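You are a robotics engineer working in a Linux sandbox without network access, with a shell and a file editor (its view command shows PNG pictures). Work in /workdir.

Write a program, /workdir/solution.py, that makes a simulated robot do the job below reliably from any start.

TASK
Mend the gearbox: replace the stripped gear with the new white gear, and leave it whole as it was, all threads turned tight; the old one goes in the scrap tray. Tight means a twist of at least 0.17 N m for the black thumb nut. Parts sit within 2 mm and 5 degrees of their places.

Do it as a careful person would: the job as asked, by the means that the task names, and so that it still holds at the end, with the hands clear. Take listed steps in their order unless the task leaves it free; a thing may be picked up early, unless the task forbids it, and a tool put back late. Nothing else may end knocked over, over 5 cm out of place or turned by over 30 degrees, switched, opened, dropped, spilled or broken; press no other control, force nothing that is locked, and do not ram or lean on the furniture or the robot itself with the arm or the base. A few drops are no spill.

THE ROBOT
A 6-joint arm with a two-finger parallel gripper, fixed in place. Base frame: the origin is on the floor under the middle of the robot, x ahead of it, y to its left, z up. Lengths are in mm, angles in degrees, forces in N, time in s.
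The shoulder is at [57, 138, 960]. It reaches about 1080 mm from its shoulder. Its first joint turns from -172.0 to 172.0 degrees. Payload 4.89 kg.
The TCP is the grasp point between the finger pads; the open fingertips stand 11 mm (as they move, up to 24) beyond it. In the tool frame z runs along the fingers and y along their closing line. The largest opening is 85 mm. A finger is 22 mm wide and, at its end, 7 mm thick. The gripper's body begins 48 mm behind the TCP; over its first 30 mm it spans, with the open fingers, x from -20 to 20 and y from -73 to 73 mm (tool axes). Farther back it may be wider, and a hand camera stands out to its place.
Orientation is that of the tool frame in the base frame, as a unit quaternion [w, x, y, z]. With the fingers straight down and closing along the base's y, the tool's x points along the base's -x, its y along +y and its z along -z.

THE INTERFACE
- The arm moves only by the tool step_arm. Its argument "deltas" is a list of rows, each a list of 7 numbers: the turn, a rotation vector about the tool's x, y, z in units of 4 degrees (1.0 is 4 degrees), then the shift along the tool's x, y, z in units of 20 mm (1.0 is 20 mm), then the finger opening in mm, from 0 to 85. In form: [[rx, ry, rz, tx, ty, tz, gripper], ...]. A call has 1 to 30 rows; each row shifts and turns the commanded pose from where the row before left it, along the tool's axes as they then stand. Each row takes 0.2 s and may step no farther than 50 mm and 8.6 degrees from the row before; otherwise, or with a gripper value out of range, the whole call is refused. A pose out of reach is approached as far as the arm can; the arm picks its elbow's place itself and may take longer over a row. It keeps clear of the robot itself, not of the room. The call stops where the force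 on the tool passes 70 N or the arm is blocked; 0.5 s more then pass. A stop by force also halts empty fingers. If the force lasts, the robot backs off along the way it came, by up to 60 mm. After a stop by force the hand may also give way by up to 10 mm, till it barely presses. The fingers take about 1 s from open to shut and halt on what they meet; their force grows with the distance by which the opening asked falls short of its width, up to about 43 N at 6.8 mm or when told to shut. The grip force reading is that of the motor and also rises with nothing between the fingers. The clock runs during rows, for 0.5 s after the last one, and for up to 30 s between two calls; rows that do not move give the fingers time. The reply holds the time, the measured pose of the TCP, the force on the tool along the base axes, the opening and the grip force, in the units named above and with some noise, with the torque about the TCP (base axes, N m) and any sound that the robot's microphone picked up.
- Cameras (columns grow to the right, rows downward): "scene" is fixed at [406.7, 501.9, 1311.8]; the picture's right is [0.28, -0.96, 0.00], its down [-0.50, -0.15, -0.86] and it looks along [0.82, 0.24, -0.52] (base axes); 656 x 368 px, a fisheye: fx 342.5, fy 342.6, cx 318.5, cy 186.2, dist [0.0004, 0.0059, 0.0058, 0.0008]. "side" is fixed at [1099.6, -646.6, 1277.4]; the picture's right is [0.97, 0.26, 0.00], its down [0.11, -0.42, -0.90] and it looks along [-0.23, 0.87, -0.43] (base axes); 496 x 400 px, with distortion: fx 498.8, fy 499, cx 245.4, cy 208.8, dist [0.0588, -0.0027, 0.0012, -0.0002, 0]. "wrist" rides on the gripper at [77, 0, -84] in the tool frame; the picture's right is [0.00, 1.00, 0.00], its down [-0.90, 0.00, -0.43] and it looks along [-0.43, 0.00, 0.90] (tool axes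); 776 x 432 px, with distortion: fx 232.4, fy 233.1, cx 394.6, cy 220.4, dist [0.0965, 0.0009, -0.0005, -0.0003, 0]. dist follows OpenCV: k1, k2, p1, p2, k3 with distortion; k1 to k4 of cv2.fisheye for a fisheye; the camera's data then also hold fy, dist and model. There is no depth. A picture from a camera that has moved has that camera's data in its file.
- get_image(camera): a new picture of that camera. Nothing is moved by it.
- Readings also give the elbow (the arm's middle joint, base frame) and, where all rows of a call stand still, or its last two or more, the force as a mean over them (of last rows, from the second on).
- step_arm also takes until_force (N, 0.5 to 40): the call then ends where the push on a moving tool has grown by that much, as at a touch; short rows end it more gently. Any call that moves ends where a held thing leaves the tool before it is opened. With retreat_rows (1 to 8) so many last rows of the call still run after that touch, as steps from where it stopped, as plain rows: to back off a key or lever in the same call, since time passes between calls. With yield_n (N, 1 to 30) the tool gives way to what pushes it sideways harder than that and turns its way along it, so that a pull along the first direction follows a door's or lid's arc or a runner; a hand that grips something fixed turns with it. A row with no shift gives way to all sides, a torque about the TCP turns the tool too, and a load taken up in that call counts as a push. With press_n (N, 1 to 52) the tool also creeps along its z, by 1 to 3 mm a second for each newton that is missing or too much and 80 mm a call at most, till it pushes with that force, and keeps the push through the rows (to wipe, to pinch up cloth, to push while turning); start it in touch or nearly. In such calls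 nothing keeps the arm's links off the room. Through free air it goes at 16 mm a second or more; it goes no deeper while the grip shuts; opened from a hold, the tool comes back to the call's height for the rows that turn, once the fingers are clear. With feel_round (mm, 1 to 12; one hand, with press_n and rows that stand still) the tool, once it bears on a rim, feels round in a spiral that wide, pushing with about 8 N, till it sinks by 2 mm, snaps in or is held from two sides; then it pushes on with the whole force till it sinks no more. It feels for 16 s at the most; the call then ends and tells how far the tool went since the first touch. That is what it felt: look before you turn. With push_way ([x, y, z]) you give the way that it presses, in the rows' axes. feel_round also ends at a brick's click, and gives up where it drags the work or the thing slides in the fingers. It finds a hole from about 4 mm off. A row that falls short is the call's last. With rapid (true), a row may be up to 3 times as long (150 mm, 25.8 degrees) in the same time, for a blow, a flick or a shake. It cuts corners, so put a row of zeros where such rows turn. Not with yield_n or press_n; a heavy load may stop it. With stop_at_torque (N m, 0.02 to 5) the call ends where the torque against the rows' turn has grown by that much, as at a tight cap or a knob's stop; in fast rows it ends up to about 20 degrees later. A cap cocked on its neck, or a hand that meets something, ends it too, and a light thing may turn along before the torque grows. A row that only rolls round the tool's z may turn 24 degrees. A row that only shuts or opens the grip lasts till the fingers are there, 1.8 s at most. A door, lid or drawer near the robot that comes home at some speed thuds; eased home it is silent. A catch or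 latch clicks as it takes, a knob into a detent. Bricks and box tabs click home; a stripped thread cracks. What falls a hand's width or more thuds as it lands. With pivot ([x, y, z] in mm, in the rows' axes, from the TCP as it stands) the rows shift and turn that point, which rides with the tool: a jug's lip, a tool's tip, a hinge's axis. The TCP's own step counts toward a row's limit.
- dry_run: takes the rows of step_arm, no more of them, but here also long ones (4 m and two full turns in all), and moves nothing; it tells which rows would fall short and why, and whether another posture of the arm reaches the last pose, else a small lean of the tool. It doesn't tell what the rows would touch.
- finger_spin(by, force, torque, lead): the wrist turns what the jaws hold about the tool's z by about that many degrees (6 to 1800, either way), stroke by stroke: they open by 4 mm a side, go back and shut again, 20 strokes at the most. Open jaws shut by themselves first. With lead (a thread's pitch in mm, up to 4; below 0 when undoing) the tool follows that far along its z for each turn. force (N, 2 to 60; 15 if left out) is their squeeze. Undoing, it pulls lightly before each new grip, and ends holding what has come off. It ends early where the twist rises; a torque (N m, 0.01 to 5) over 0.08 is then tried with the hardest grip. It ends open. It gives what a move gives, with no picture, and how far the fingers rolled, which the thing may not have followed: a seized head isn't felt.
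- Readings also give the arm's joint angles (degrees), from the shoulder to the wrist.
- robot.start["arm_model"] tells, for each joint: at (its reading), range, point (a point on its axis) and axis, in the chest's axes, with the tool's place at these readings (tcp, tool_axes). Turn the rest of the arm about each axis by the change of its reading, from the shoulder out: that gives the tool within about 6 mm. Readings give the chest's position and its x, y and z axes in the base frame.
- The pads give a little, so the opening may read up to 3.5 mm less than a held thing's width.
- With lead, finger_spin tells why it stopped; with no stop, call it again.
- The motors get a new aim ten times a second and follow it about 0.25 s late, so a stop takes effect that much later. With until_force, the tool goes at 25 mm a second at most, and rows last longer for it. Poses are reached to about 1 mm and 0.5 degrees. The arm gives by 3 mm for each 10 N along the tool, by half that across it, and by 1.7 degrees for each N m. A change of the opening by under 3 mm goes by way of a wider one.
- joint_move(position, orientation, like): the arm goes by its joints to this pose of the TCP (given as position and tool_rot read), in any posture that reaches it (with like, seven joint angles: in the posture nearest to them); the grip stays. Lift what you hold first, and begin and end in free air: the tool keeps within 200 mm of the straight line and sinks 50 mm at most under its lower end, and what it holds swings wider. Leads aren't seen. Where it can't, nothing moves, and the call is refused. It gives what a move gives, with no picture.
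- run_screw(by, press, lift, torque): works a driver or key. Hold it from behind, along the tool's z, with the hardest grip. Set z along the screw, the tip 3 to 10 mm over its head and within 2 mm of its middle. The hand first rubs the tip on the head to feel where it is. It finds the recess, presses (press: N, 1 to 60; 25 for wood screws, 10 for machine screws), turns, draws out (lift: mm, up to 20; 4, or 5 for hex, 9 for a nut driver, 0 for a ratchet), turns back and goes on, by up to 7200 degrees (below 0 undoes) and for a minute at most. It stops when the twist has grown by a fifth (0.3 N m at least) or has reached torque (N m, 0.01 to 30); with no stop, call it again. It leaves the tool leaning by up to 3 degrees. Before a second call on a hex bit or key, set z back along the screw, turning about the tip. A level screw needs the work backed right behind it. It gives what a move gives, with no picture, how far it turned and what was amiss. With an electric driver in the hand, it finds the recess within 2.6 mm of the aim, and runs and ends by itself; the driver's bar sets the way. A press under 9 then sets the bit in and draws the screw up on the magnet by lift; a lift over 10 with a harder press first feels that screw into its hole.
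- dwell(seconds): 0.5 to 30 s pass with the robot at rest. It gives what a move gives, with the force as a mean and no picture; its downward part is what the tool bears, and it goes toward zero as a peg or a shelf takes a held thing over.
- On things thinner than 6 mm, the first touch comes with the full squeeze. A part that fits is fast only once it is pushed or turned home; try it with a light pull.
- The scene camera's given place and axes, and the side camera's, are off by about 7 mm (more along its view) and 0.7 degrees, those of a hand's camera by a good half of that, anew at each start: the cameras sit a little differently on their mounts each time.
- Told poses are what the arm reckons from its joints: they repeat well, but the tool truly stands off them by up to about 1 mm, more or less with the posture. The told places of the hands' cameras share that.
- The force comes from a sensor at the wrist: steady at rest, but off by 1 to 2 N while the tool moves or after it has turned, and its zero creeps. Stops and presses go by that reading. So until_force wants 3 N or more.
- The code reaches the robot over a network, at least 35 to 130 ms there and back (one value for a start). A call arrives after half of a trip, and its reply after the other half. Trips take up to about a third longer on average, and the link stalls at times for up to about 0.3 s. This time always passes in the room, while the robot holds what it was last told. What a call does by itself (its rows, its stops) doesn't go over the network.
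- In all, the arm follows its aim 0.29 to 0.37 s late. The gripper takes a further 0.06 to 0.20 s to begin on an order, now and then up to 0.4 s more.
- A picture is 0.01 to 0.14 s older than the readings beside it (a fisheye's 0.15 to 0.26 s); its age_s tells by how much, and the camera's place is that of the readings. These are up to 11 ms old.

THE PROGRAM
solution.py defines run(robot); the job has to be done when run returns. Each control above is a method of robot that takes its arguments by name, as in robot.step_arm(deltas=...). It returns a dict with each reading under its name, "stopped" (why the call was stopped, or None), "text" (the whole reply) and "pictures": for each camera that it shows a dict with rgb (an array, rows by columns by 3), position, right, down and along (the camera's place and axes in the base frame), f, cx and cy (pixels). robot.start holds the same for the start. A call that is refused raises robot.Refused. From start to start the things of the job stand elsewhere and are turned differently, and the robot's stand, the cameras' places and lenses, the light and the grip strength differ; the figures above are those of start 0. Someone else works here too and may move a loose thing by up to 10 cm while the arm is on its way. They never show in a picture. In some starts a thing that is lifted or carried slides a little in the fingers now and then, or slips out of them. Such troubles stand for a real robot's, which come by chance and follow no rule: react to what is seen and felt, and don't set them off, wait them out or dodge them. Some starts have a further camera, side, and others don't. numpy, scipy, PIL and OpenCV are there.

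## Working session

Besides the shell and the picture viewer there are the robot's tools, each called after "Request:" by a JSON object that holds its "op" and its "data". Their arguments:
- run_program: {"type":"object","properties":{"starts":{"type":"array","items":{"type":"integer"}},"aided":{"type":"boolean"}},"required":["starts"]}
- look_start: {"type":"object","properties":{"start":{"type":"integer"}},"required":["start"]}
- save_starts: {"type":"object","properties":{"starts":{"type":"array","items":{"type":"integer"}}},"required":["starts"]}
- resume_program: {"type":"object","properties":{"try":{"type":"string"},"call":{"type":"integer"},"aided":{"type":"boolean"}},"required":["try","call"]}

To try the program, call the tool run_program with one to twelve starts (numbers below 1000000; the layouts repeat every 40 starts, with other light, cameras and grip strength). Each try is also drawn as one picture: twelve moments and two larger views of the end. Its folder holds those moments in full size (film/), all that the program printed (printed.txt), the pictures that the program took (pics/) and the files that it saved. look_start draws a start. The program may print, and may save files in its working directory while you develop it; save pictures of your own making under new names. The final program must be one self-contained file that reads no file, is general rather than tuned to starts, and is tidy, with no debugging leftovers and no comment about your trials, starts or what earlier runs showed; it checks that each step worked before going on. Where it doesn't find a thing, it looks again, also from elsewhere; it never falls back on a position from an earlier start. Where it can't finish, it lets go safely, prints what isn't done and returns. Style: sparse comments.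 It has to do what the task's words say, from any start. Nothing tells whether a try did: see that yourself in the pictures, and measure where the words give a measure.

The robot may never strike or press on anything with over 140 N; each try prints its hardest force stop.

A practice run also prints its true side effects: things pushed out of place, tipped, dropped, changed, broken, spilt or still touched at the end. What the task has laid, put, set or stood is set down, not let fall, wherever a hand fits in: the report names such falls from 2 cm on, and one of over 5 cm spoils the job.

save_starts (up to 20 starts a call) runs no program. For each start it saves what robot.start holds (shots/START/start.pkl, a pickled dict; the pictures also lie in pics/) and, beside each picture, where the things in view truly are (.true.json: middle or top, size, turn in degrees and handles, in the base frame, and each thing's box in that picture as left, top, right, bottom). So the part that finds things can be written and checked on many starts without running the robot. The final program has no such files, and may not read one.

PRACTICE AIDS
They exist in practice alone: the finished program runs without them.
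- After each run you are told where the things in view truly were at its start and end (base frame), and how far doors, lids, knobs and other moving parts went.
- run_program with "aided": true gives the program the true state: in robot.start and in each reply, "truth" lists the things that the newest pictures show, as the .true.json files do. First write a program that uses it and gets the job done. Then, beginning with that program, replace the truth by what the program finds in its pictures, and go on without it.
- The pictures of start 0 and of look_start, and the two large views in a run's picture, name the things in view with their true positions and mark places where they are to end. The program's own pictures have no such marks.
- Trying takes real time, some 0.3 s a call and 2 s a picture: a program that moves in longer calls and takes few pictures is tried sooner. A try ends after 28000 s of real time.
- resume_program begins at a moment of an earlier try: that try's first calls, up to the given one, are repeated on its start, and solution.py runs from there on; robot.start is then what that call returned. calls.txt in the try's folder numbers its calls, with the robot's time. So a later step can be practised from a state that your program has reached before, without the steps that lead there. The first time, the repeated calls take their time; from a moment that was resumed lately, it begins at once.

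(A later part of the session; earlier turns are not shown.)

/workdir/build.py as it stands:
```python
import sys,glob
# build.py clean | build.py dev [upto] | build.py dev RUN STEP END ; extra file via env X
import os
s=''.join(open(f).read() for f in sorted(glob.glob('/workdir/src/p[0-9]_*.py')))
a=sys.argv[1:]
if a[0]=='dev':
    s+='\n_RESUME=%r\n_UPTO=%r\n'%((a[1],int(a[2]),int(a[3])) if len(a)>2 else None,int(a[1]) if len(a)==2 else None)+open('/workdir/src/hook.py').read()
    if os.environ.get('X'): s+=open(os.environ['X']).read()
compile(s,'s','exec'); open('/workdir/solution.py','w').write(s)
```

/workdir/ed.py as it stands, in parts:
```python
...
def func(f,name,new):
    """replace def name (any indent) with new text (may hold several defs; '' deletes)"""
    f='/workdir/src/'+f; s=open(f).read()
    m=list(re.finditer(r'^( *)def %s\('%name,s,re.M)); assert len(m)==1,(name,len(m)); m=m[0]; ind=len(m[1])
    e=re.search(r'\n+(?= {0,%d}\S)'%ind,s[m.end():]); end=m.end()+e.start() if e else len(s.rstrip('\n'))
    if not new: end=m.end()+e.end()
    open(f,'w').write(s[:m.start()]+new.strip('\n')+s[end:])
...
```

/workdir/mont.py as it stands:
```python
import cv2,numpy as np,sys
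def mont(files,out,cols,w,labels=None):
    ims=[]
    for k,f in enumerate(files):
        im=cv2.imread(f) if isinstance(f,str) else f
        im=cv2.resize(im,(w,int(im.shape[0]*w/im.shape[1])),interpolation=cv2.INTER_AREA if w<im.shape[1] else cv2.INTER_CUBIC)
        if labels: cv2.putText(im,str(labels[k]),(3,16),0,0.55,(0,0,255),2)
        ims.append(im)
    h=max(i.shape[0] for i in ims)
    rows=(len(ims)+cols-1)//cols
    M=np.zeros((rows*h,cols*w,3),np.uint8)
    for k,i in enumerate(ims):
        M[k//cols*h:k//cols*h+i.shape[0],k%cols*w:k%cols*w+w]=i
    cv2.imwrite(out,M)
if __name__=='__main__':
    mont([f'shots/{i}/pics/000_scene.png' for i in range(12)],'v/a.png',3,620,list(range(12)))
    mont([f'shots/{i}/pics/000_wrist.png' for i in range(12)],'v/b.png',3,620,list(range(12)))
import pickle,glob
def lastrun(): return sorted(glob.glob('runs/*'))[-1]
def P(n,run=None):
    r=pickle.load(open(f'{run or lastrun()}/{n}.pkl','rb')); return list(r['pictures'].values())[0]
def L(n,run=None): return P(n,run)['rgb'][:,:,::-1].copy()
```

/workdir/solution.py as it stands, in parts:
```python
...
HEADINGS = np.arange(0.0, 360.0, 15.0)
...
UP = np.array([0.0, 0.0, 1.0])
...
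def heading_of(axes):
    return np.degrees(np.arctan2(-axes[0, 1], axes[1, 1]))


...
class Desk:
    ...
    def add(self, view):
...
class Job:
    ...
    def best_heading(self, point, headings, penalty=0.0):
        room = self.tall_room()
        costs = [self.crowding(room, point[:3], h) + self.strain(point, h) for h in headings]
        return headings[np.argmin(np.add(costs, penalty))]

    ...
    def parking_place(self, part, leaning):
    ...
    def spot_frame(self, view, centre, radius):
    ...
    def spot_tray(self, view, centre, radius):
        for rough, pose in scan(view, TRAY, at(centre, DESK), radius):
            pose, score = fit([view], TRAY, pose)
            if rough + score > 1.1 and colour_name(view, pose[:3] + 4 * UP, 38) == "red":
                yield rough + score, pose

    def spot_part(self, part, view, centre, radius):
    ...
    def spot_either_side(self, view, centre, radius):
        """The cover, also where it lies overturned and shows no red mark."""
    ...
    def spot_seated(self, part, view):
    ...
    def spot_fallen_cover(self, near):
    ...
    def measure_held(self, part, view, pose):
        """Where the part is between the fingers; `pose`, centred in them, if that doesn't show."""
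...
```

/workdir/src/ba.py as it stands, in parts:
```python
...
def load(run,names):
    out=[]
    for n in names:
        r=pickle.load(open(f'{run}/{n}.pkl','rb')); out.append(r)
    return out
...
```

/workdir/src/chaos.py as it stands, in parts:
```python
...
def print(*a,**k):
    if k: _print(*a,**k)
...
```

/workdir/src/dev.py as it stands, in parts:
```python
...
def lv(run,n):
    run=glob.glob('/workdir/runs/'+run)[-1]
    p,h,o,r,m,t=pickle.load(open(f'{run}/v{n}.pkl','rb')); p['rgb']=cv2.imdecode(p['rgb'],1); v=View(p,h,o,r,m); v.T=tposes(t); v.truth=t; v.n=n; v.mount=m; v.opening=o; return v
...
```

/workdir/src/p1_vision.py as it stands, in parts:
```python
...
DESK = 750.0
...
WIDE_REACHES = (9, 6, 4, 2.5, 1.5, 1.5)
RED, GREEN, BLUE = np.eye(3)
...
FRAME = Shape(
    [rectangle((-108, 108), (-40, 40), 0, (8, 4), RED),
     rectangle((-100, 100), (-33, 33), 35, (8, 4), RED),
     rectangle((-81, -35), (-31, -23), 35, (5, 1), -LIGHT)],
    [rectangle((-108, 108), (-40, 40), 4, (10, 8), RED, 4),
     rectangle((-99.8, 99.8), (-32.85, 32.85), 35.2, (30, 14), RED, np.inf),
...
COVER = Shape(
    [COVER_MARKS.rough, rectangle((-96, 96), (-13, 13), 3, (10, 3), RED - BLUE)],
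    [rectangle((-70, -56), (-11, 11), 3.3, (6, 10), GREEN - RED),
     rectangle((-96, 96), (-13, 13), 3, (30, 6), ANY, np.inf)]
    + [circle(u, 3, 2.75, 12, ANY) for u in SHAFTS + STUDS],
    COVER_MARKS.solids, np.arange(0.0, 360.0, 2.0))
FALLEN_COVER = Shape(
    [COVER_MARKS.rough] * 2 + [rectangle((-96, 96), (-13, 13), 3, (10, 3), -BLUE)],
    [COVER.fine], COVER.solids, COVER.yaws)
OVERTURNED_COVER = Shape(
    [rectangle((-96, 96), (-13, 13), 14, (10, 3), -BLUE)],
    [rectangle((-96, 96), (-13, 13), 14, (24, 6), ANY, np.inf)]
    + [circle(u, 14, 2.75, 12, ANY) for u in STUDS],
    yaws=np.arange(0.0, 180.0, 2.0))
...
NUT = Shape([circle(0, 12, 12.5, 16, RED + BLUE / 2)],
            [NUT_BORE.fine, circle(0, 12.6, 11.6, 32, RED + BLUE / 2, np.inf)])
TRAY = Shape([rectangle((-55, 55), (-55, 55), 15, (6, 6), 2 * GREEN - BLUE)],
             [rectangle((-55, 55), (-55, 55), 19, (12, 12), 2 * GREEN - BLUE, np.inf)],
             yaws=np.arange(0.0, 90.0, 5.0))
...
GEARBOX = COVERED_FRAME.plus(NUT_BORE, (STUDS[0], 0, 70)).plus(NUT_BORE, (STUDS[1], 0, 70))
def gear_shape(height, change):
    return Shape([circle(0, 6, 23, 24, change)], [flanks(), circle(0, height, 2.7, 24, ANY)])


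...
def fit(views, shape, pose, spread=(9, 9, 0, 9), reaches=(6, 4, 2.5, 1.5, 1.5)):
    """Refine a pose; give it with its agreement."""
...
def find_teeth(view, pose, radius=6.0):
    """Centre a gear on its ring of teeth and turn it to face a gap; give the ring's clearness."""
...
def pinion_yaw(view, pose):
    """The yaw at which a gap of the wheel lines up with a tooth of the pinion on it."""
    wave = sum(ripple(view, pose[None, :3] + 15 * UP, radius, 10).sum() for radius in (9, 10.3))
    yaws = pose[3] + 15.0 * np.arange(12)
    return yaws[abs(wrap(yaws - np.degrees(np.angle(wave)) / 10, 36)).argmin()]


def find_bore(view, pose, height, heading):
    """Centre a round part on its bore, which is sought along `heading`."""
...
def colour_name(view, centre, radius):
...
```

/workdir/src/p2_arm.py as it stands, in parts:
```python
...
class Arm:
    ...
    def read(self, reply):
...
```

Request:
{"op": "run_program", "data": {"starts": [136,137,138,139,140,141,142,143,144,145,146,147]}}

```text
start 136: the program ran to its end; ended at 1004 s after 553 calls; force stops 0; side effects: none; picture: runs/051_start136/film.png
truly, at the start (base frame, mm): gearbox frame middle [703.0, 479.0, 788.0], turned -44.0 degrees; gearbox cover middle [703.0, 479.0, 824.0], turned -44.0 degrees; white gear middle [817.0, 575.0, 764.0], turned 141.0 degrees; blue gear middle [711.0, 471.0, 805.0], turned -44.0 degrees; green gear middle [736.0, 447.0, 809.0], turned -44.0 degrees; black thumb nut middle [641.0, 537.0, 826.0], turned -44.0 degrees; black thumb nut middle [764.0, 420.0, 826.0], turned -44.0 degrees; stripped gear middle [687.0, 496.0, 801.0], turned -44.0 degrees; tray scrap top [904.0, 363.0, 754.0], turned -42.0 degrees
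truly, at the end (base frame, mm): gearbox frame middle [703.0, 478.0, 788.0], turned -43.0 degrees; gearbox cover middle [703.0, 478.0, 824.0], turned -43.0 degrees; white gear middle [686.0, 494.0, 801.0], turned 136.0 degrees; blue gear middle [711.0, 471.0, 805.0], turned 1.0 degrees; green gear middle [736.0, 447.0, 809.0], turned 133.0 degrees; black thumb nut middle [641.0, 537.0, 826.0], turned 106.0 degrees; black thumb nut middle [765.0, 420.0, 826.0], turned 130.0 degrees; stripped gear middle [887.0, 357.0, 768.0], turned 75.0 degrees; tray scrap top [904.0, 363.0, 754.0], turned -42.0 degrees; white knight middle [889.0, 660.0, 770.0], turned 59.0 degrees; white rook middle [878.0, 671.0, 770.0], turned -16.0 degrees; white bishop middle [900.0, 650.0, 771.0], turned -16.0 degrees; white queen middle [911.0, 639.0, 772.0], turned -33.0 degrees; white king middle [922.0, 628.0, 773.0], turned -45.0 degrees; scrap tray middle [904.0, 363.0, 760.0], turned -42.0 degrees; white bishop middle [933.0, 617.0, 771.0], turned -19.0 degrees
truly, parts that move: clock start and pause key slides from 0 (shut) to 2 (open) mm: -0 at the start, -0 to -0 on the way, -0 at the end; clock plus one minute key slides from 0 (shut) to 2 (open) mm: -0 at the start, -0 to -0 on the way, -0 at the end; carton lid turns from 0 (shut) to 150 (open) degrees: -0 at the start, -0 to -0 on the way, -0 at the end

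start 137: the program ran to its end; ended at 922 s after 522 calls; force stops 0; side effects: none; picture: runs/051_start137/film.png
truly, at the start (base frame, mm): gearbox frame middle [640.0, 548.0, 788.0], turned -43.0 degrees; gearbox cover middle [640.0, 548.0, 824.0], turned -43.0 degrees; white gear middle [505.0, 505.0, 764.0], turned 4.0 degrees; blue gear middle [648.0, 541.0, 805.0], turned -43.0 degrees; green gear middle [674.0, 517.0, 809.0], turned -43.0 degrees; black thumb nut middle [578.0, 606.0, 826.0], turned -43.0 degrees; black thumb nut middle [702.0, 491.0, 826.0], turned -43.0 degrees; stripped gear middle [625.0, 566.0, 801.0], turned -43.0 degrees; tray scrap top [709.0, 332.0, 754.0], turned -47.0 degrees; scrap tray middle [709.0, 332.0, 760.0], turned -47.0 degrees
truly, at the end (base frame, mm): gearbox frame middle [640.0, 549.0, 788.0], turned -43.0 degrees; gearbox cover middle [639.0, 549.0, 824.0], turned -43.0 degrees; white gear middle [623.0, 565.0, 801.0], turned 33.0 degrees; blue gear middle [648.0, 541.0, 805.0], turned 29.0 degrees; green gear middle [673.0, 517.0, 809.0], turned -179.0 degrees; black thumb nut middle [578.0, 607.0, 826.0], turned -58.0 degrees; black thumb nut middle [701.0, 491.0, 826.0], turned -19.0 degrees; stripped gear middle [707.0, 331.0, 768.0], turned 105.0 degrees; tray scrap top [709.0, 332.0, 754.0], turned -47.0 degrees; white knight middle [747.0, 660.0, 770.0], turned 59.0 degrees; white rook middle [737.0, 671.0, 770.0], turned -16.0 degrees; white bishop middle [759.0, 650.0, 771.0], turned -16.0 degrees; white queen middle [769.0, 639.0, 772.0], turned -33.0 degrees; white king middle [780.0, 628.0, 773.0], turned -45.0 degrees; white bishop middle [791.0, 617.0, 771.0],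 turned -19.0 degrees; white pawn middle [759.0, 672.0, 768.0], turned -46.0 degrees
truly, parts that move: carton lid turns from 0 (shut) to 150 (open) degrees: -0 at the start, -0 to -0 on the way, -0 at the end; clock start and pause key slides from 0 (shut) to 2 (open) mm: -0 at the start, -0 to -0 on the way, -0 at the end; clock lever turns from -4 (shut) to 4 (open) degrees: 3.5 at the start, 3.5 to 3.5 on the way, 3.5 at the end

start 138: the program ran to its end; ended at 1024 s after 565 calls; force stops 0; side effects: none; picture: runs/051_start138/film.png
truly, at the start (base frame, mm): gearbox frame middle [717.0, 442.0, 788.0], turned -36.0 degrees; gearbox cover middle [717.0, 442.0, 824.0], turned -36.0 degrees; white gear middle [838.0, 498.0, 764.0], turned -119.0 degrees; blue gear middle [726.0, 436.0, 805.0], turned -36.0 degrees; green gear middle [754.0, 415.0, 809.0], turned -36.0 degrees; black thumb nut middle [648.0, 492.0, 826.0], turned -36.0 degrees; black thumb nut middle [786.0, 392.0, 826.0], turned -36.0 degrees; stripped gear middle [699.0, 458.0, 801.0], turned -36.0 degrees; tray scrap top [877.0, 319.0, 754.0], turned -58.0 degrees
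truly, at the end (base frame, mm): gearbox frame middle [717.0, 442.0, 788.0], turned -36.0 degrees; gearbox cover middle [717.0, 443.0, 824.0], turned -36.0 degrees; white gear middle [699.0, 456.0, 801.0], turned -37.0 degrees; blue gear middle [726.0, 436.0, 805.0], turned 38.0 degrees; green gear middle [754.0, 415.0, 809.0], turned -38.0 degrees; black thumb nut middle [649.0, 493.0, 826.0], turned 115.0 degrees; black thumb nut middle [786.0, 392.0, 826.0], turned -73.0 degrees; stripped gear middle [874.0, 320.0, 768.0], turned 100.0 degrees; tray scrap top [877.0, 319.0, 754.0], turned -58.0 degrees; scrap tray middle [877.0, 319.0, 760.0], turned -58.0 degrees; spares tray middle [588.0, 626.0, 754.0], turned -35.0 degrees; white queen middle [911.0, 639.0, 772.0], turned -33.0 degrees; white king middle [922.0, 628.0, 773.0], turned -45.0 degrees; white knight middle [889.0, 660.0, 770.0], turned 59.0 degrees; white bishop middle [900.0, 650.0, 771.0], turned -16.0 degrees; white rook middle [878.0, 671.0, 770.0], turned -16.0 degrees
truly, parts that move: carton lid turns from 0 (shut) to 150 (open) degrees: -0 at the start, -0 to -0 on the way, -0 at the end; clock lever turns from -4 (shut) to 4 (open) degrees: 3.5 at the start, 3.5 to 3.5 on the way, 3.5 at the end

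start 139: the program ran to its end; ended at 866 s after 515 calls; force stops 0; side effects: none; picture: runs/051_start139/film.png
truly, at the start (base frame, mm): gearbox frame middle [648.0, 371.0, 788.0], turned -80.0 degrees; gearbox cover middle [648.0, 371.0, 824.0], turned -80.0 degrees; white gear middle [487.0, 520.0, 768.0], turned 118.0 degrees; blue gear middle [650.0, 360.0, 805.0], turned -80.0 degrees; green gear middle [656.0, 326.0, 809.0], turned -80.0 degrees; black thumb nut middle [633.0, 454.0, 826.0], turned -80.0 degrees; black thumb nut middle [664.0, 287.0, 826.0], turned -80.0 degrees; stripped gear middle [646.0, 394.0, 801.0], turned -80.0 degrees; tray scrap top [785.0, 214.0, 754.0], turned -104.0 degrees; scrap tray middle [785.0, 214.0, 760.0], turned -104.0 degrees; gearbox leaflet middle [1027.0, 1.0, 883.0], turned -46.0 degrees
truly, at the end (base frame, mm): gearbox frame middle [649.0, 371.0, 788.0], turned -80.0 degrees; gearbox cover middle [648.0, 372.0, 824.0], turned -79.0 degrees; white gear middle [644.0, 394.0, 801.0], turned 100.0 degrees; blue gear middle [651.0, 360.0, 805.0], turned 71.0 degrees; green gear middle [657.0, 326.0, 809.0], turned -127.0 degrees; black thumb nut middle [633.0, 455.0, 826.0], turned 71.0 degrees; black thumb nut middle [664.0, 288.0, 826.0], turned -139.0 degrees; stripped gear middle [784.0, 214.0, 768.0], turned 90.0 degrees; tray scrap top [785.0, 214.0, 754.0], turned -104.0 degrees; white knight middle [818.0, 519.0, 770.0], turned 59.0 degrees; white queen middle [840.0, 498.0, 772.0], turned -33.0 degrees; white bishop middle [829.0, 509.0, 771.0], turned -16.0 degrees; white king middle [851.0, 486.0, 773.0], turned -45.0 degrees; scrap tray middle [785.0, 214.0, 760.0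], turned -104.0 degrees; white bishop middle [862.0, 476.0, 771.0], turned -19.0 degrees; white knight middle [873.0, 465.0, 770.0], turned 49.0 degrees
truly, parts that move: carton lid turns from 0 (shut) to 150 (open) degrees: -0 at the start, -0 to -0 on the way, -0 at the end; far chessboard half turns from 180 (shut) to 0 (open) degrees: -0 at the start, -0 to -0 on the way, -0 at the end

start 140: the program ran to its end; ended at 981 s after 560 calls; force stops 0; side effects: none; picture: runs/051_start140/film.png
truly, at the start (base frame, mm): gearbox frame middle [706.0, 461.0, 788.0], turned -28.0 degrees; gearbox cover middle [706.0, 461.0, 824.0], turned -28.0 degrees; white gear middle [622.0, 646.0, 768.0], turned 86.0 degrees; blue gear middle [716.0, 456.0, 805.0], turned -28.0 degrees; green gear middle [747.0, 440.0, 809.0], turned -28.0 degrees; black thumb nut middle [631.0, 500.0, 826.0], turned -28.0 degrees; black thumb nut middle [781.0, 421.0, 826.0], turned -28.0 degrees; stripped gear middle [687.0, 474.0, 801.0], turned -28.0 degrees; tray scrap top [893.0, 354.0, 754.0], turned -55.0 degrees; spares tray middle [573.0, 643.0, 754.0], turned -51.0 degrees
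truly, at the end (base frame, mm): gearbox frame middle [706.0, 461.0, 788.0], turned -28.0 degrees; gearbox cover middle [706.0, 461.0, 824.0], turned -28.0 degrees; white gear middle [685.0, 472.0, 801.0], turned 1.0 degrees; blue gear middle [716.0, 455.0, 805.0], turned -27.0 degrees; green gear middle [746.0, 439.0, 809.0], turned 16.0 degrees; black thumb nut middle [631.0, 501.0, 826.0], turned 127.0 degrees; black thumb nut middle [781.0, 421.0, 826.0], turned -51.0 degrees; stripped gear middle [887.0, 353.0, 768.0], turned 89.0 degrees; tray scrap top [893.0, 354.0, 754.0], turned -55.0 degrees; spares tray middle [573.0, 643.0, 754.0], turned -51.0 degrees; scrap tray middle [893.0, 354.0, 760.0], turned -55.0 degrees; white knight middle [889.0, 660.0, 770.0], turned 59.0 degrees; white rook middle [878.0, 671.0, 770.0], turned -16.0 degrees; white bishop middle [900.0, 650.0, 771.0], turned -16.0 degrees; white queen middle [911.0, 639.0, 772.0], turned -33.0 degrees; white king middle [922.0, 628.0, 773.0], turned -45.0 degrees
truly, parts that move: clock start and pause key slides from 0 (shut) to 2 (open) mm: -0 at the start, -0 to -0 on the way, -0 at the end; far chessboard half turns from 180 (shut) to 0 (open) degrees: -0 at the start, -0 to -0 on the way, -0 at the end; carton lid turns from 0 (shut) to 150 (open) degrees: -0 at the start, -0 to -0 on the way, -0 at the end; clock lever turns from -4 (shut) to 4 (open) degrees: 3.5 at the start, 3.5 to 3.5 on the way, 3.5 at the end

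start 141: the program ran to its end; ended at 1071 s after 610 calls; force stops 0; side effects: none; picture: runs/051_start141/film.png
truly, at the start (base frame, mm): gearbox frame middle [694.0, 602.0, 788.0], turned -61.0 degrees; gearbox cover middle [694.0, 602.0, 824.0], turned -61.0 degrees; white gear middle [503.0, 806.0, 768.0], turned -179.0 degrees; blue gear middle [699.0, 592.0, 805.0], turned -61.0 degrees; green gear middle [716.0, 562.0, 809.0], turned -61.0 degrees; black thumb nut middle [652.0, 676.0, 826.0], turned -61.0 degrees; black thumb nut middle [735.0, 528.0, 826.0], turned -61.0 degrees; stripped gear middle [684.0, 623.0, 801.0], turned -61.0 degrees; tray scrap top [798.0, 400.0, 754.0], turned -73.0 degrees
truly, at the end (base frame, mm): gearbox frame middle [694.0, 603.0, 788.0], turned -61.0 degrees; gearbox cover middle [694.0, 603.0, 824.0], turned -61.0 degrees; white gear middle [683.0, 623.0, 801.0], turned 46.0 degrees; blue gear middle [700.0, 593.0, 805.0], turned -59.0 degrees; green gear middle [716.0, 563.0, 809.0], turned -78.0 degrees; black thumb nut middle [652.0, 677.0, 826.0], turned 56.0 degrees; black thumb nut middle [736.0, 528.0, 826.0], turned 66.0 degrees; stripped gear middle [795.0, 402.0, 768.0], turned 91.0 degrees; tray scrap top [798.0, 400.0, 754.0], turned -73.0 degrees; white knight middle [818.0, 731.0, 770.0], turned 59.0 degrees; white queen middle [840.0, 710.0, 772.0], turned -33.0 degrees; white bishop middle [829.0, 721.0, 771.0], turned -16.0 degrees; white rook middle [808.0, 742.0, 770.0], turned -16.0 degrees; white king middle [851.0, 699.0, 773.0], turned -45.0 degrees; white bishop middle [862.0, 688.0, 771.0], turned -19.0 degrees; white knight middle [873.0, 677.0, 770.0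], turned 49.0 degrees
truly, parts that move: clock lever turns from -4 (shut) to 4 (open) degrees: 3.5 at the start, 3.5 to 3.5 on the way, 3.5 at the end; far chessboard half turns from 180 (shut) to 0 (open) degrees: -0 at the start, -0 to -0 on the way, -0 at the end; clock start and pause key slides from 0 (shut) to 2 (open) mm: -0 at the start, -0 to -0 on the way, -0 at the end; clock plus one minute key slides from 0 (shut) to 2 (open) mm: -0 at the start, -0 to -0 on the way, -0 at the end; clock reset key slides from 0 (shut) to 2 (open) mm: -0 at the start, -0 to -0 on the way, -0 at the end; carton lid turns from 0 (shut) to 150 (open) degrees: -0 at the start, -0 to -0 on the way, -0 at the end

start 142: the program ran to its end; ended at 962 s after 561 calls; force stops 0; side effects: none; picture: runs/051_start142/film.png
truly, at the start (base frame, mm): gearbox frame middle [726.0, 439.0, 788.0], turned -50.0 degrees; gearbox cover middle [726.0, 439.0, 824.0], turned -50.0 degrees; white gear middle [454.0, 653.0, 768.0], turned 0.0 degrees; blue gear middle [733.0, 430.0, 805.0], turned -50.0 degrees; green gear middle [755.0, 404.0, 809.0], turned -50.0 degrees; black thumb nut middle [672.0, 504.0, 826.0], turned -50.0 degrees; black thumb nut middle [781.0, 374.0, 826.0], turned -50.0 degrees; stripped gear middle [713.0, 458.0, 801.0], turned -50.0 degrees; tray scrap top [844.0, 266.0, 754.0], turned -51.0 degrees
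truly, at the end (base frame, mm): gearbox frame middle [726.0, 440.0, 788.0], turned -51.0 degrees; gearbox cover middle [725.0, 440.0, 824.0], turned -51.0 degrees; white gear middle [711.0, 458.0, 801.0], turned 25.0 degrees; blue gear middle [733.0, 431.0, 805.0], turned -54.0 degrees; green gear middle [754.0, 405.0, 809.0], turned -65.0 degrees; black thumb nut middle [672.0, 506.0, 826.0], turned 94.0 degrees; black thumb nut middle [780.0, 374.0, 826.0], turned 136.0 degrees; stripped gear middle [846.0, 267.0, 768.0], turned -15.0 degrees; tray scrap top [844.0, 266.0, 754.0], turned -51.0 degrees; white king middle [886.0, 593.0, 773.0], turned -45.0 degrees; white queen middle [875.0, 604.0, 772.0], turned -33.0 degrees; white bishop middle [897.0, 582.0, 771.0], turned -19.0 degrees; white bishop middle [864.0, 615.0, 771.0], turned -16.0 degrees; white knight middle [908.0, 571.0, 770.0], turned 49.0 degrees; white knight middle [853.0, 625.0, 770.0], turned 59.0 degrees; white rook middle [919.0, 560.0, 770.0], turned -53.0 degrees
truly, parts that move: carton lid turns from 0 (shut) to 150 (open) degrees: -0 at the start, -0 to -0 on the way, -0 at the end; clock lever turns from -4 (shut) to 4 (open) degrees: 3.5 at the start, 3.5 to 3.5 on the way, 3.5 at the end

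start 143: the program ran to its end; ended at 926 s after 532 calls; force stops 0; side effects: none; picture: runs/051_start143/film.png
truly, at the start (base frame, mm): gearbox frame middle [788.0, 393.0, 788.0], turned -69.0 degrees; gearbox cover middle [788.0, 393.0, 824.0], turned -69.0 degrees; white gear middle [726.0, 603.0, 768.0], turned 0.0 degrees; blue gear middle [792.0, 382.0, 805.0], turned -69.0 degrees; green gear middle [804.0, 350.0, 809.0], turned -69.0 degrees; black thumb nut middle [757.0, 472.0, 826.0], turned -69.0 degrees; black thumb nut middle [819.0, 314.0, 826.0], turned -69.0 degrees; stripped gear middle [781.0, 415.0, 801.0], turned -69.0 degrees; tray scrap top [946.0, 282.0, 754.0], turned -44.0 degrees
truly, at the end (base frame, mm): gearbox frame middle [787.0, 393.0, 788.0], turned -69.0 degrees; gearbox cover middle [788.0, 393.0, 824.0], turned -68.0 degrees; white gear middle [779.0, 415.0, 801.0], turned -83.0 degrees; blue gear middle [791.0, 383.0, 805.0], turned -35.0 degrees; green gear middle [804.0, 351.0, 809.0], turned -37.0 degrees; black thumb nut middle [757.0, 473.0, 826.0], turned 74.0 degrees; black thumb nut middle [818.0, 314.0, 826.0], turned 98.0 degrees; stripped gear middle [929.0, 278.0, 768.0], turned 25.0 degrees; tray scrap top [946.0, 282.0, 754.0], turned -44.0 degrees; scrap tray middle [946.0, 282.0, 760.0], turned -44.0 degrees; white queen middle [981.0, 569.0, 772.0], turned -33.0 degrees; white king middle [992.0, 558.0, 773.0], turned -45.0 degrees; white bishop middle [970.0, 580.0, 771.0], turned -16.0 degrees; white knight middle [959.0, 590.0, 770.0], turned 59.0 degrees; white bishop middle [1003.0, 547.0, 771.0], turned -19.0 degrees; white rook middle [949.0, 601.0, 770.0], turned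 -16.0 degrees
truly, parts that move: carton lid turns from 0 (shut) to 150 (open) degrees: -0 at the start, -0 to -0 on the way, -0 at the end; far chessboard half turns from 180 (shut) to 0 (open) degrees: -0 at the start, -0 to -0 on the way, -0 at the end; clock start and pause key slides from 0 (shut) to 2 (open) mm: -0 at the start, -0 to -0 on the way, -0 at the end; clock lever turns from -4 (shut) to 4 (open) degrees: 3.5 at the start, 3.5 to 3.5 on the way, 3.5 at the end

start 144: the program ran to its end; ended at 898 s after 519 calls; force stops 0; side effects: none; picture: runs/051_start144/film.png
truly, at the start (base frame, mm): gearbox frame middle [704.0, 549.0, 788.0], turned -72.0 degrees; gearbox cover middle [704.0, 549.0, 824.0], turned -72.0 degrees; white gear middle [489.0, 702.0, 768.0], turned 134.0 degrees; blue gear middle [708.0, 538.0, 805.0], turned -72.0 degrees; green gear middle [719.0, 505.0, 809.0], turned -72.0 degrees; black thumb nut middle [678.0, 630.0, 826.0], turned -72.0 degrees; black thumb nut middle [731.0, 468.0, 826.0], turned -72.0 degrees; stripped gear middle [699.0, 571.0, 801.0], turned -72.0 degrees; tray scrap top [798.0, 352.0, 754.0], turned -35.0 degrees; spares tray middle [509.0, 660.0, 754.0], turned -48.0 degrees
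truly, at the end (base frame, mm): gearbox frame middle [705.0, 549.0, 788.0], turned -72.0 degrees; gearbox cover middle [705.0, 549.0, 824.0], turned -72.0 degrees; white gear middle [697.0, 571.0, 801.0], turned 108.0 degrees; blue gear middle [708.0, 538.0, 805.0], turned -72.0 degrees; green gear middle [719.0, 505.0, 809.0], turned -56.0 degrees; black thumb nut middle [678.0, 629.0, 826.0], turned 82.0 degrees; black thumb nut middle [731.0, 468.0, 826.0], turned 85.0 degrees; stripped gear middle [797.0, 353.0, 768.0], turned 60.0 degrees; tray scrap top [798.0, 352.0, 754.0], turned -35.0 degrees; white queen middle [840.0, 640.0, 772.0], turned -33.0 degrees; white knight middle [818.0, 660.0, 770.0], turned 59.0 degrees; white bishop middle [829.0, 651.0, 771.0], turned -16.0 degrees; white rook middle [807.0, 672.0, 770.0], turned -16.0 degrees; white king middle [851.0, 628.0, 773.0], turned -45.0 degrees; white bishop middle [862.0, 617.0, 771.0], turned -19.0 degrees; white knight middle [873.0, 607.0, 770.0], turned 49.0 degrees
truly, parts that move: carton lid turns from 0 (shut) to 150 (open) degrees: -0 at the start, -0 to -0 on the way, -0 at the end; clock start and pause key slides from 0 (shut) to 2 (open) mm: -0 at the start, -0 to -0 on the way, -0 at the end; clock lever turns from -4 (shut) to 4 (open) degrees: 3.5 at the start, 3.5 to 3.5 on the way, 3.5 at the end

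start 145: the program ran to its end; ended at 907 s after 512 calls; force stops 0; side effects: none; picture: runs/051_start145/film.png
truly, at the start (base frame, mm): gearbox frame middle [661.0, 483.0, 788.0], turned -75.0 degrees; gearbox cover middle [661.0, 483.0, 824.0], turned -75.0 degrees; white gear middle [509.0, 605.0, 768.0], turned -6.0 degrees; blue gear middle [664.0, 472.0, 805.0], turned -75.0 degrees; green gear middle [673.0, 439.0, 809.0], turned -75.0 degrees; black thumb nut middle [639.0, 565.0, 826.0], turned -75.0 degrees; black thumb nut middle [683.0, 401.0, 826.0], turned -75.0 degrees; stripped gear middle [657.0, 506.0, 801.0], turned -75.0 degrees; tray scrap top [770.0, 321.0, 754.0], turned -38.0 degrees
truly, at the end (base frame, mm): gearbox frame middle [661.0, 483.0, 788.0], turned -75.0 degrees; gearbox cover middle [661.0, 483.0, 824.0], turned -75.0 degrees; white gear middle [655.0, 505.0, 801.0], turned -75.0 degrees; blue gear middle [664.0, 472.0, 805.0], turned -75.0 degrees; green gear middle [673.0, 439.0, 809.0], turned -120.0 degrees; black thumb nut middle [639.0, 565.0, 826.0], turned 75.0 degrees; black thumb nut middle [683.0, 401.0, 826.0], turned 72.0 degrees; stripped gear middle [767.0, 320.0, 768.0], turned 80.0 degrees; tray scrap top [770.0, 321.0, 754.0], turned -38.0 degrees; white queen middle [804.0, 604.0, 772.0], turned -33.0 degrees; white king middle [816.0, 593.0, 773.0], turned -45.0 degrees; white bishop middle [794.0, 615.0, 771.0], turned -16.0 degrees; white knight middle [783.0, 625.0, 770.0], turned 59.0 degrees; white bishop middle [827.0, 582.0, 771.0], turned -19.0 degrees; white rook middle [772.0, 636.0, 770.0], turned -16.0 degrees; white knight middle [838.0, 571.0, 770.0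], turned 49.0 degrees
truly, parts that move: carton lid turns from 0 (shut) to 150 (open) degrees: -0 at the start, -0 to -0 on the way, -0 at the end; clock start and pause key slides from 0 (shut) to 2 (open) mm: -0 at the start, -0 to -0 on the way, -0 at the end; clock lever turns from -4 (shut) to 4 (open) degrees: 3.5 at the start, 3.5 to 3.5 on the way, 3.5 at the end

start 146: the program ran to its end; ended at 907 s after 530 calls; force stops 0; side effects: none; picture: runs/051_start146/film.png
truly, at the start (base frame, mm): gearbox frame middle [666.0, 491.0, 788.0], turned -43.0 degrees; gearbox cover middle [666.0, 491.0, 824.0], turned -43.0 degrees; white gear middle [722.0, 599.0, 764.0], turned -133.0 degrees; blue gear middle [674.0, 483.0, 805.0], turned -43.0 degrees; green gear middle [699.0, 460.0, 809.0], turned -43.0 degrees; black thumb nut middle [604.0, 549.0, 826.0], turned -43.0 degrees; black thumb nut middle [728.0, 433.0, 826.0], turned -43.0 degrees; stripped gear middle [650.0, 508.0, 801.0], turned -43.0 degrees; tray scrap top [799.0, 278.0, 754.0], turned -55.0 degrees; spares tray middle [486.0, 708.0, 754.0], turned -33.0 degrees
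truly, at the end (base frame, mm): gearbox frame middle [665.0, 491.0, 788.0], turned -44.0 degrees; gearbox cover middle [665.0, 491.0, 824.0], turned -44.0 degrees; white gear middle [649.0, 507.0, 801.0], turned -73.0 degrees; blue gear middle [673.0, 484.0, 805.0], turned -46.0 degrees; green gear middle [698.0, 460.0, 809.0], turned -58.0 degrees; black thumb nut middle [604.0, 550.0, 826.0], turned 95.0 degrees; black thumb nut middle [727.0, 433.0, 826.0], turned -32.0 degrees; stripped gear middle [799.0, 280.0, 768.0], turned -75.0 degrees; tray scrap top [799.0, 278.0, 754.0], turned -55.0 degrees; white knight middle [818.0, 660.0, 770.0], turned 59.0 degrees; white queen middle [840.0, 639.0, 772.0], turned -33.0 degrees; white rook middle [808.0, 671.0, 770.0], turned -16.0 degrees; white bishop middle [829.0, 650.0, 771.0], turned -16.0 degrees; white king middle [851.0, 628.0, 773.0], turned -45.0 degrees; white bishop middle [862.0, 617.0, 771.0], turned -19.0 degrees; white knight middle [873.0, 606.0, 770.0], turned 49.0 degrees
truly, parts that move: carton lid turns from 0 (shut) to 150 (open) degrees: -0 at the start, -0 to -0 on the way, -0 at the end; clock start and pause key slides from 0 (shut) to 2 (open) mm: -0 at the start, -0 to -0 on the way, -0 at the end; clock lever turns from -4 (shut) to 4 (open) degrees: 3.5 at the start, 3.5 to 3.5 on the way, 3.5 at the end

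start 147: the program ran to its end; ended at 622 s after 338 calls; force stops 0; side effects: none; picture: runs/051_start147/film.png
truly, at the start (base frame, mm): gearbox frame middle [569.0, 412.0, 788.0], turned -17.0 degrees; gearbox cover middle [569.0, 412.0, 824.0], turned -17.0 degrees; white gear middle [412.0, 548.0, 768.0], turned -134.0 degrees; blue gear middle [580.0, 408.0, 805.0], turned -17.0 degrees; green gear middle [613.0, 398.0, 809.0], turned -17.0 degrees; black thumb nut middle [488.0, 437.0, 826.0], turned -17.0 degrees; black thumb nut middle [650.0, 386.0, 826.0], turned -17.0 degrees; stripped gear middle [548.0, 421.0, 801.0], turned -17.0 degrees; tray scrap top [727.0, 282.0, 754.0], turned -72.0 degrees; spares tray middle [417.0, 590.0, 754.0], turned -52.0 degrees
truly, at the end (base frame, mm): gearbox frame middle [569.0, 412.0, 788.0], turned -17.0 degrees; gearbox cover middle [676.0, 538.0, 757.0], turned -17.0 degrees; white gear middle [547.0, 419.0, 801.0], turned -92.0 degrees; blue gear middle [580.0, 408.0, 805.0], turned -17.0 degrees; green gear middle [613.0, 398.0, 809.0], turned 162.0 degrees; black thumb nut middle [542.0, 521.0, 756.0], turned -118.0 degrees; black thumb nut middle [698.0, 470.0, 756.0], turned -107.0 degrees; stripped gear middle [724.0, 280.0, 768.0], turned 140.0 degrees; tray scrap top [727.0, 282.0, 754.0], turned -72.0 degrees; white rook middle [737.0, 601.0, 770.0], turned -16.0 degrees; white knight middle [747.0, 589.0, 770.0], turned 59.0 degrees; white bishop middle [759.0, 579.0, 771.0], turned -16.0 degrees; white queen middle [769.0, 569.0, 772.0], turned -33.0 degrees; white pawn middle [759.0, 601.0, 768.0], turned -46.0 degrees; white pawn middle [747.0, 613.0, 768.0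], turned -52.0 degrees; white king middle [780.0, 557.0, 773.0], turned -45.0 degrees
truly, parts that move: carton lid turns from 0 (shut) to 150 (open) degrees: -0 at the start, -0 to -0 on the way, -0 at the end; clock start and pause key slides from 0 (shut) to 2 (open) mm: -0 at the start, -0 to -0 on the way, -0 at the end; clock lever turns from -4 (shut) to 4 (open) degrees: 3.5 at the start, 3.5 to 3.5 on the way, 3.5 at the end
Stopped: OpenCV(4.12.0) /io/opencv/modules/imgproc/src/imgwarp.cpp:1703: error: (-215:Assertion failed) !_map1.empty() in function 'remap'
. Not done: fit the cover; fit the right thumb nut; fit the left thumb nut; check the finished work
```

```bash
cd /workdir
tail -12 runs/051_start147/calls.txt | tr '\n' ';'; ls runs/051_start147/pics | tail -6 | tr '\n' ' '; cat src/dev.py; python - <<'E'
import glob,cv2,numpy as np
fs=sorted(glob.glob('/workdir/runs/051_start147/pics/*_wrist.png'))[-2:]
cv2.imwrite('/workdir/v/a.png',np.hstack([cv2.resize(cv2.imread(f),(580,324),interpolation=cv2.INTER_AREA) for f in fs]))
E
```

```text
327 600.8 s step_arm;328 600.9 s get_image;329 603.3 s step_arm;330 608.3 s step_arm;331 610.4 s step_arm;332 611.8 s step_arm;333 613.5 s step_arm;334 615.9 s step_arm;335 616.1 s get_image;336 619.1 s step_arm;337 619.3 s get_image;338 621.6 s step_arm;376_wrist.json 376_wrist.png 383_wrist.json 383_wrist.png 385_wrist.json 385_wrist.png import sys,pickle,glob,json,time; sys.path.insert(0,'/workdir')
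for f in sorted(glob.glob('/workdir/src/p[0-9]_*.py')): exec(compile(open(f).read(),f,'exec'))
from mont import mont
np.set_printoptions(suppress=True,linewidth=200,precision=2)
def tposes(truth):
    T={}
    for t in truth:
        if 'foot_top_z' in t: T[t['name']+('2' if t['name'] in T else '')]=np.array([*t['centre'][:2],t['foot_top_z'][0],t['yaw']],float)
    return T
def draw(v,items=(),k=2,mask=True,crop=None):
    im=v.rgb[:,:,::-1].copy()
    if mask: im[v.open==0]=im[v.open==0]*0.7+[0,60,0]
    im=cv2.resize(im,None,fx=k,fy=k,interpolation=cv2.INTER_CUBIC).clip(0,255).astype(np.uint8)
    for sh,p in items:
        rows=sh.seen_from(to_body(p,v.eye)); W=to_world(p,rows[:,:3])
        for q in v.project(W[v.shows(W)]): cv2.circle(im,tuple(int(x) for x in np.rint(q*k+(k-1)/2)),1+k//3,(0,0,255),-1)
        m=Match(v,sh,p,2)
        for q,e in zip(v.project(to_world(p,m.points)),m.errors(p)): cv2.circle(im,tuple(int(x) for x in np.rint(q*k+(k-1)/2)),1+k//3,(0,255,0) if abs(e)<.9 else (255,0,255),-1)
    if crop is not None:
        c=v.project(np.array(crop[0][:3]))*k; im=cv2.getRectSubPix(im,(int(crop[1]*k),int(crop[1]*k)),(float(c[0]),float(c[1])))
    return im
def lv(run,n):
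    run=glob.glob('/workdir/runs/'+run)[-1]
    p,h,o,r,m,t=pickle.load(open(f'{run}/v{n}.pkl','rb')); p['rgb']=cv2.imdecode(p['rgb'],1); v=View(p,h,o,r,m); v.T=tposes(t); v.truth=t; v.n=n; v.mount=m; v.opening=o; return v
def vns(run): return sorted(int(f.split('/v')[-1][:-4]) for f in glob.glob(glob.glob('/workdir/runs/'+run)[-1]+'/v*.pkl'))
```

View /workdir/v/a.png

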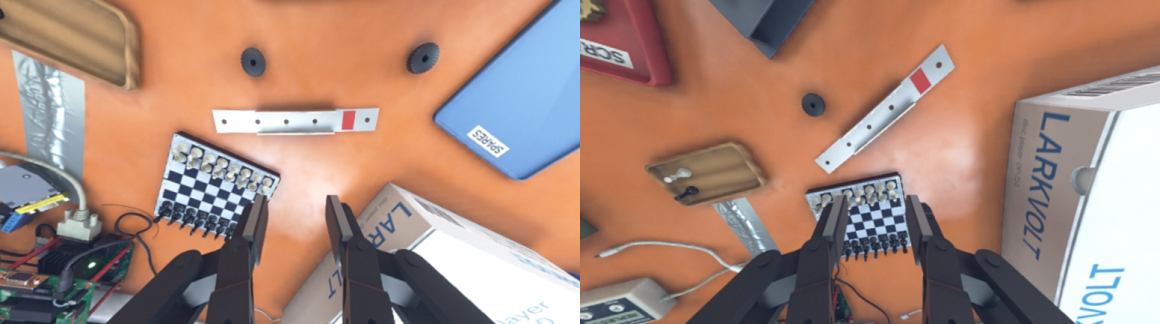

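```bash
cd /workdir && cat > /tmp/fuzz.py <<'E'
exec(open('/workdir/src/dev.py').read())
import collections,traceback,warnings,multiprocessing as mp
warnings.simplefilter('ignore')
files=sorted(glob.glob('/workdir/runs/03[789]_*/v*.pkl'))
def work(seed):
    cv2.setNumThreads(1)
    rng=np.random.default_rng(seed); C=collections.Counter(); t0=time.time()
    G=gear_shape(29.,-GREEN)
    while time.time()-t0<float(sys.argv[1]):
        f=files[rng.integers(len(files))]; v=lv(f.split('/')[-2],int(f.split('/v')[-1][:-4]))
        for _ in range(12):
            r=rng.choice([30,120,400]); p=np.r_[v.hand[:2]+rng.normal(0,r,2),DESK+rng.uniform(-5,110),rng.uniform(0,360)]
            T={'fallen':lambda: fit([v],FALLEN_COVER,np.r_[p,rng.choice([0,40,-40]),0],(9,9,9,9,15,9),WIDE_REACHES),
               'any':lambda: fit([v],[COVER,NUT,TRAY,GEARBOX,FRAME,G,OVERTURNED_COVER][rng.integers(7)],p,(9,9,9,9)),
               'teeth':lambda: find_teeth(v,p,rng.choice([0.,6.])),'pin':lambda:(pinion_yaw(v,p),0),'bore':lambda: find_bore(v,p,12.6,p[3]),
               'col':lambda:(0,colour_name(v,p[:3],7) is None)}
            for k,g in T.items():
                try:
                    a,b=g(); C[k,'ok' if np.isfinite(a).all() and np.isfinite(b) else 'nan']+=1
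                except Exception as e: C[k,type(e).__name__,str(e)[-50:],tuple(x.name for x in traceback.extract_tb(e.__traceback__)[-3:])]+=1
    return C
with mp.Pool(4) as P: C=sum(P.map(work,range(4)),collections.Counter())
for k,n in sorted(C.items(),key=str): print(n,k)
E
export OMP_NUM_THREADS=1 OPENBLAS_NUM_THREADS=1; echo before; python /tmp/fuzz.py 40; python - <<'E'
import sys; sys.path.insert(0,'/workdir'); from ed import *
func(V,'sample','''
    def sample(self, image, pixels, how=cv2.INTER_CUBIC):
        shape = pixels.shape[:-1] + image.shape[2:]
        if not pixels.size:
            return np.zeros(shape, image.dtype)
        grid = np.float32(pixels).reshape(-1, pixels.shape[-2], 2)
        return cv2.remap(image, grid, None, how, borderMode=cv2.BORDER_REPLICATE).reshape(shape)
''')
E
echo after; python /tmp/fuzz.py 200
```

```text
before
4 ('any', 'error', "ertion failed) !_map1.empty() in function 'remap'\n", ('fit', '__init__', 'sample'))
2036 ('any', 'ok')
2040 ('bore', 'ok')
2040 ('col', 'ok')
128 ('fallen', 'error', "ertion failed) !_map1.empty() in function 'remap'\n", ('fit', '__init__', 'sample'))
1912 ('fallen', 'ok')
2040 ('pin', 'ok')
2040 ('teeth', 'ok')
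after
10680 ('any', 'ok')
10680 ('bore', 'ok')
10680 ('col', 'ok')
10680 ('fallen', 'ok')
10680 ('pin', 'ok')
10680 ('teeth', 'ok')
```

```bash
cd /workdir && cat > /tmp/fuzz2.py <<'E'
exec(open('/workdir/src/dev.py').read())
import collections,traceback,warnings,types,multiprocessing as mp
warnings.simplefilter('ignore')
files=sorted(glob.glob('/workdir/runs/03[789]_*/v*.pkl'))
start=pickle.load(open(sorted(glob.glob('/workdir/shots/*/start.pkl'))[0],'rb'))
def work(seed):
    cv2.setNumThreads(1)
    rng=np.random.default_rng(seed); C=collections.Counter(); t0=time.time()
    while time.time()-t0<float(sys.argv[1]):
        f=files[rng.integers(len(files))]; v=lv(f.split('/')[-2],int(f.split('/v')[-1][:-4]))
        j=Job(types.SimpleNamespace(start=start)); j.arm.place=v.hand; j.arm.axes=v.hand_axes; j.arm.heading=heading_of(v.hand_axes)
        R=lambda r: np.r_[v.hand[:2]+rng.normal(0,r,2),DESK,rng.uniform(0,360)]
        j.frame=R(120); j.tray=R(200); j.white.pose=R(200); p=R(rng.choice([30,120,400])); part=j.parts[rng.integers(7)]
        j.look_from=lambda *a: v
        T={'part':lambda: list(j.spot_part(part,v,p,120)),'either':lambda: list(j.spot_either_side(v,p,120)),'frame':lambda: list(j.spot_frame(v,p,120)),
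           'tray':lambda: list(j.spot_tray(v,p,120)),'seated':lambda: list(j.spot_seated(part,v)),'held':lambda: j.measure_held(part,v,np.r_[v.hand-25*UP,j.arm.heading]),
           'desk':lambda: j.desk.add(v),'park':lambda: j.parking_place(part,rng.random()<.5),'head':lambda: j.best_heading(p,HEADINGS)}
        if rng.random()<.25: T['fallen']=lambda: list(j.spot_fallen_cover(R(40)))
        for k,g in T.items():
            try: g(); C[k,'ok']+=1
            except Exception as e: C[k,type(e).__name__,str(e)[-50:],tuple(x.name for x in traceback.extract_tb(e.__traceback__)[-3:])]+=1
    return C
with mp.Pool(4) as P: C=sum(P.map(work,range(4)),collections.Counter())
print(sorted(C.items(),key=str))
E
export OMP_NUM_THREADS=1 OPENBLAS_NUM_THREADS=1; python /tmp/fuzz2.py 420; python build.py clean; awk 'length>100' solution.py; cp solution.py final_candidate_4.py; for d in runs/051_start{136,138,140,141,142}; do echo -n "${d#*start}: "; awk '{ if ($4=="get_image"){printf "%d ", n; n=0} else n++ }' $d/calls.txt | cut -d' ' -f13-; done
```

```text
[(('desk', 'ok'), 525), (('either', 'ok'), 525), (('fallen', 'ok'), 135), (('frame', 'ok'), 525), (('head', 'ok'), 525), (('held', 'ok'), 525), (('park', 'ok'), 525), (('part', 'ok'), 525), (('seated', 'ok'), 525), (('tray', 'ok'), 525)]
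136: 2 1 56 1 53 1 12 1 12 1 11 1 11 6 1 5 7 7 7 7 2 1 7 1 7 7 2 1 12 1 7 7 2 1 9 1 7 7 2 1 11 1 7 7 2 1 68 1 7 7 2 1 65 1 1 1 
138: 2 1 50 1 54 1 16 1 16 1 14 1 11 6 1 7 2 7 7 7 2 1 8 1 7 5 2 1 12 1 7 3 2 1 11 1 4 2 2 1 7 1 2 2 2 1 6 3 5 2 1 6 5 2 2 1 63 1 6 7 2 1 62 1 1 1 
140: 2 1 50 1 49 1 16 1 16 1 16 1 11 6 1 7 3 2 1 14 1 7 2 2 1 10 1 7 3 1 5 2 2 1 9 1 7 7 2 1 6 1 1 7 7 2 1 21 1 2 2 2 1 64 1 7 7 2 1 60 1 1 1 
141: 2 1 49 1 51 1 11 1 1 1 1 1 6 1 16 1 16 1 11 6 1 5 2 7 3 2 2 1 12 1 7 2 2 1 7 1 7 7 2 1 11 1 7 7 4 1 1 11 1 1 3 4 2 1 8 1 7 7 2 1 6 7 7 2 1 67 1 7 4 2 1 67 1 1 1 
142: 2 1 52 1 56 1 16 1 16 1 11 1 11 6 1 7 2 2 1 18 1 6 2 2 1 12 1 7 7 2 1 11 1 7 7 2 1 6 1 1 7 7 2 1 11 1 2 6 2 1 62 1 7 7 2 1 66 1 1 1 
```

Request:
{"op": "run_program", "data": {"starts": [147]}}

```text
start 147: the program ran to its end; ended at 986 s after 552 calls; force stops 0; side effects: none; picture: runs/052_start147/film.png
truly, at the start (base frame, mm): gearbox frame middle [569.0, 412.0, 788.0], turned -17.0 degrees; gearbox cover middle [569.0, 412.0, 824.0], turned -17.0 degrees; white gear middle [412.0, 548.0, 768.0], turned -134.0 degrees; blue gear middle [580.0, 408.0, 805.0], turned -17.0 degrees; green gear middle [613.0, 398.0, 809.0], turned -17.0 degrees; black thumb nut middle [488.0, 437.0, 826.0], turned -17.0 degrees; black thumb nut middle [650.0, 386.0, 826.0], turned -17.0 degrees; stripped gear middle [548.0, 421.0, 801.0], turned -17.0 degrees; tray scrap top [727.0, 282.0, 754.0], turned -72.0 degrees; spares tray middle [417.0, 590.0, 754.0], turned -52.0 degrees
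truly, at the end (base frame, mm): gearbox frame middle [569.0, 412.0, 788.0], turned -18.0 degrees; gearbox cover middle [570.0, 412.0, 824.0], turned -18.0 degrees; white gear middle [547.0, 419.0, 801.0], turned -124.0 degrees; blue gear middle [580.0, 409.0, 805.0], turned -19.0 degrees; green gear middle [613.0, 398.0, 809.0], turned -18.0 degrees; black thumb nut middle [488.0, 438.0, 826.0], turned 130.0 degrees; black thumb nut middle [650.0, 386.0, 826.0], turned 126.0 degrees; stripped gear middle [727.0, 280.0, 768.0], turned 135.0 degrees; tray scrap top [727.0, 282.0, 754.0], turned -72.0 degrees; white rook middle [737.0, 601.0, 770.0], turned -16.0 degrees; white knight middle [747.0, 589.0, 770.0], turned 59.0 degrees; white bishop middle [759.0, 579.0, 771.0], turned -16.0 degrees; white queen middle [769.0, 569.0, 772.0], turned -33.0 degrees; spares tray middle [417.0, 590.0, 754.0], turned -52.0 degrees; white king middle [780.0, 557.0, 773.0], turned -45.0 degrees; scrap tray middle [727.0, 282.0, 760.0], turned -72.0 degrees
truly, parts that move: carton lid turns from 0 (shut) to 150 (open) degrees: -0 at the start, -0 to -0 on the way, -0 at the end; clock start and pause key slides from 0 (shut) to 2 (open) mm: -0 at the start, -0 to -0 on the way, -0 at the end; clock lever turns from -4 (shut) to 4 (open) degrees: 3.5 at the start, 3.5 to 3.5 on the way, 3.5 at the end
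```

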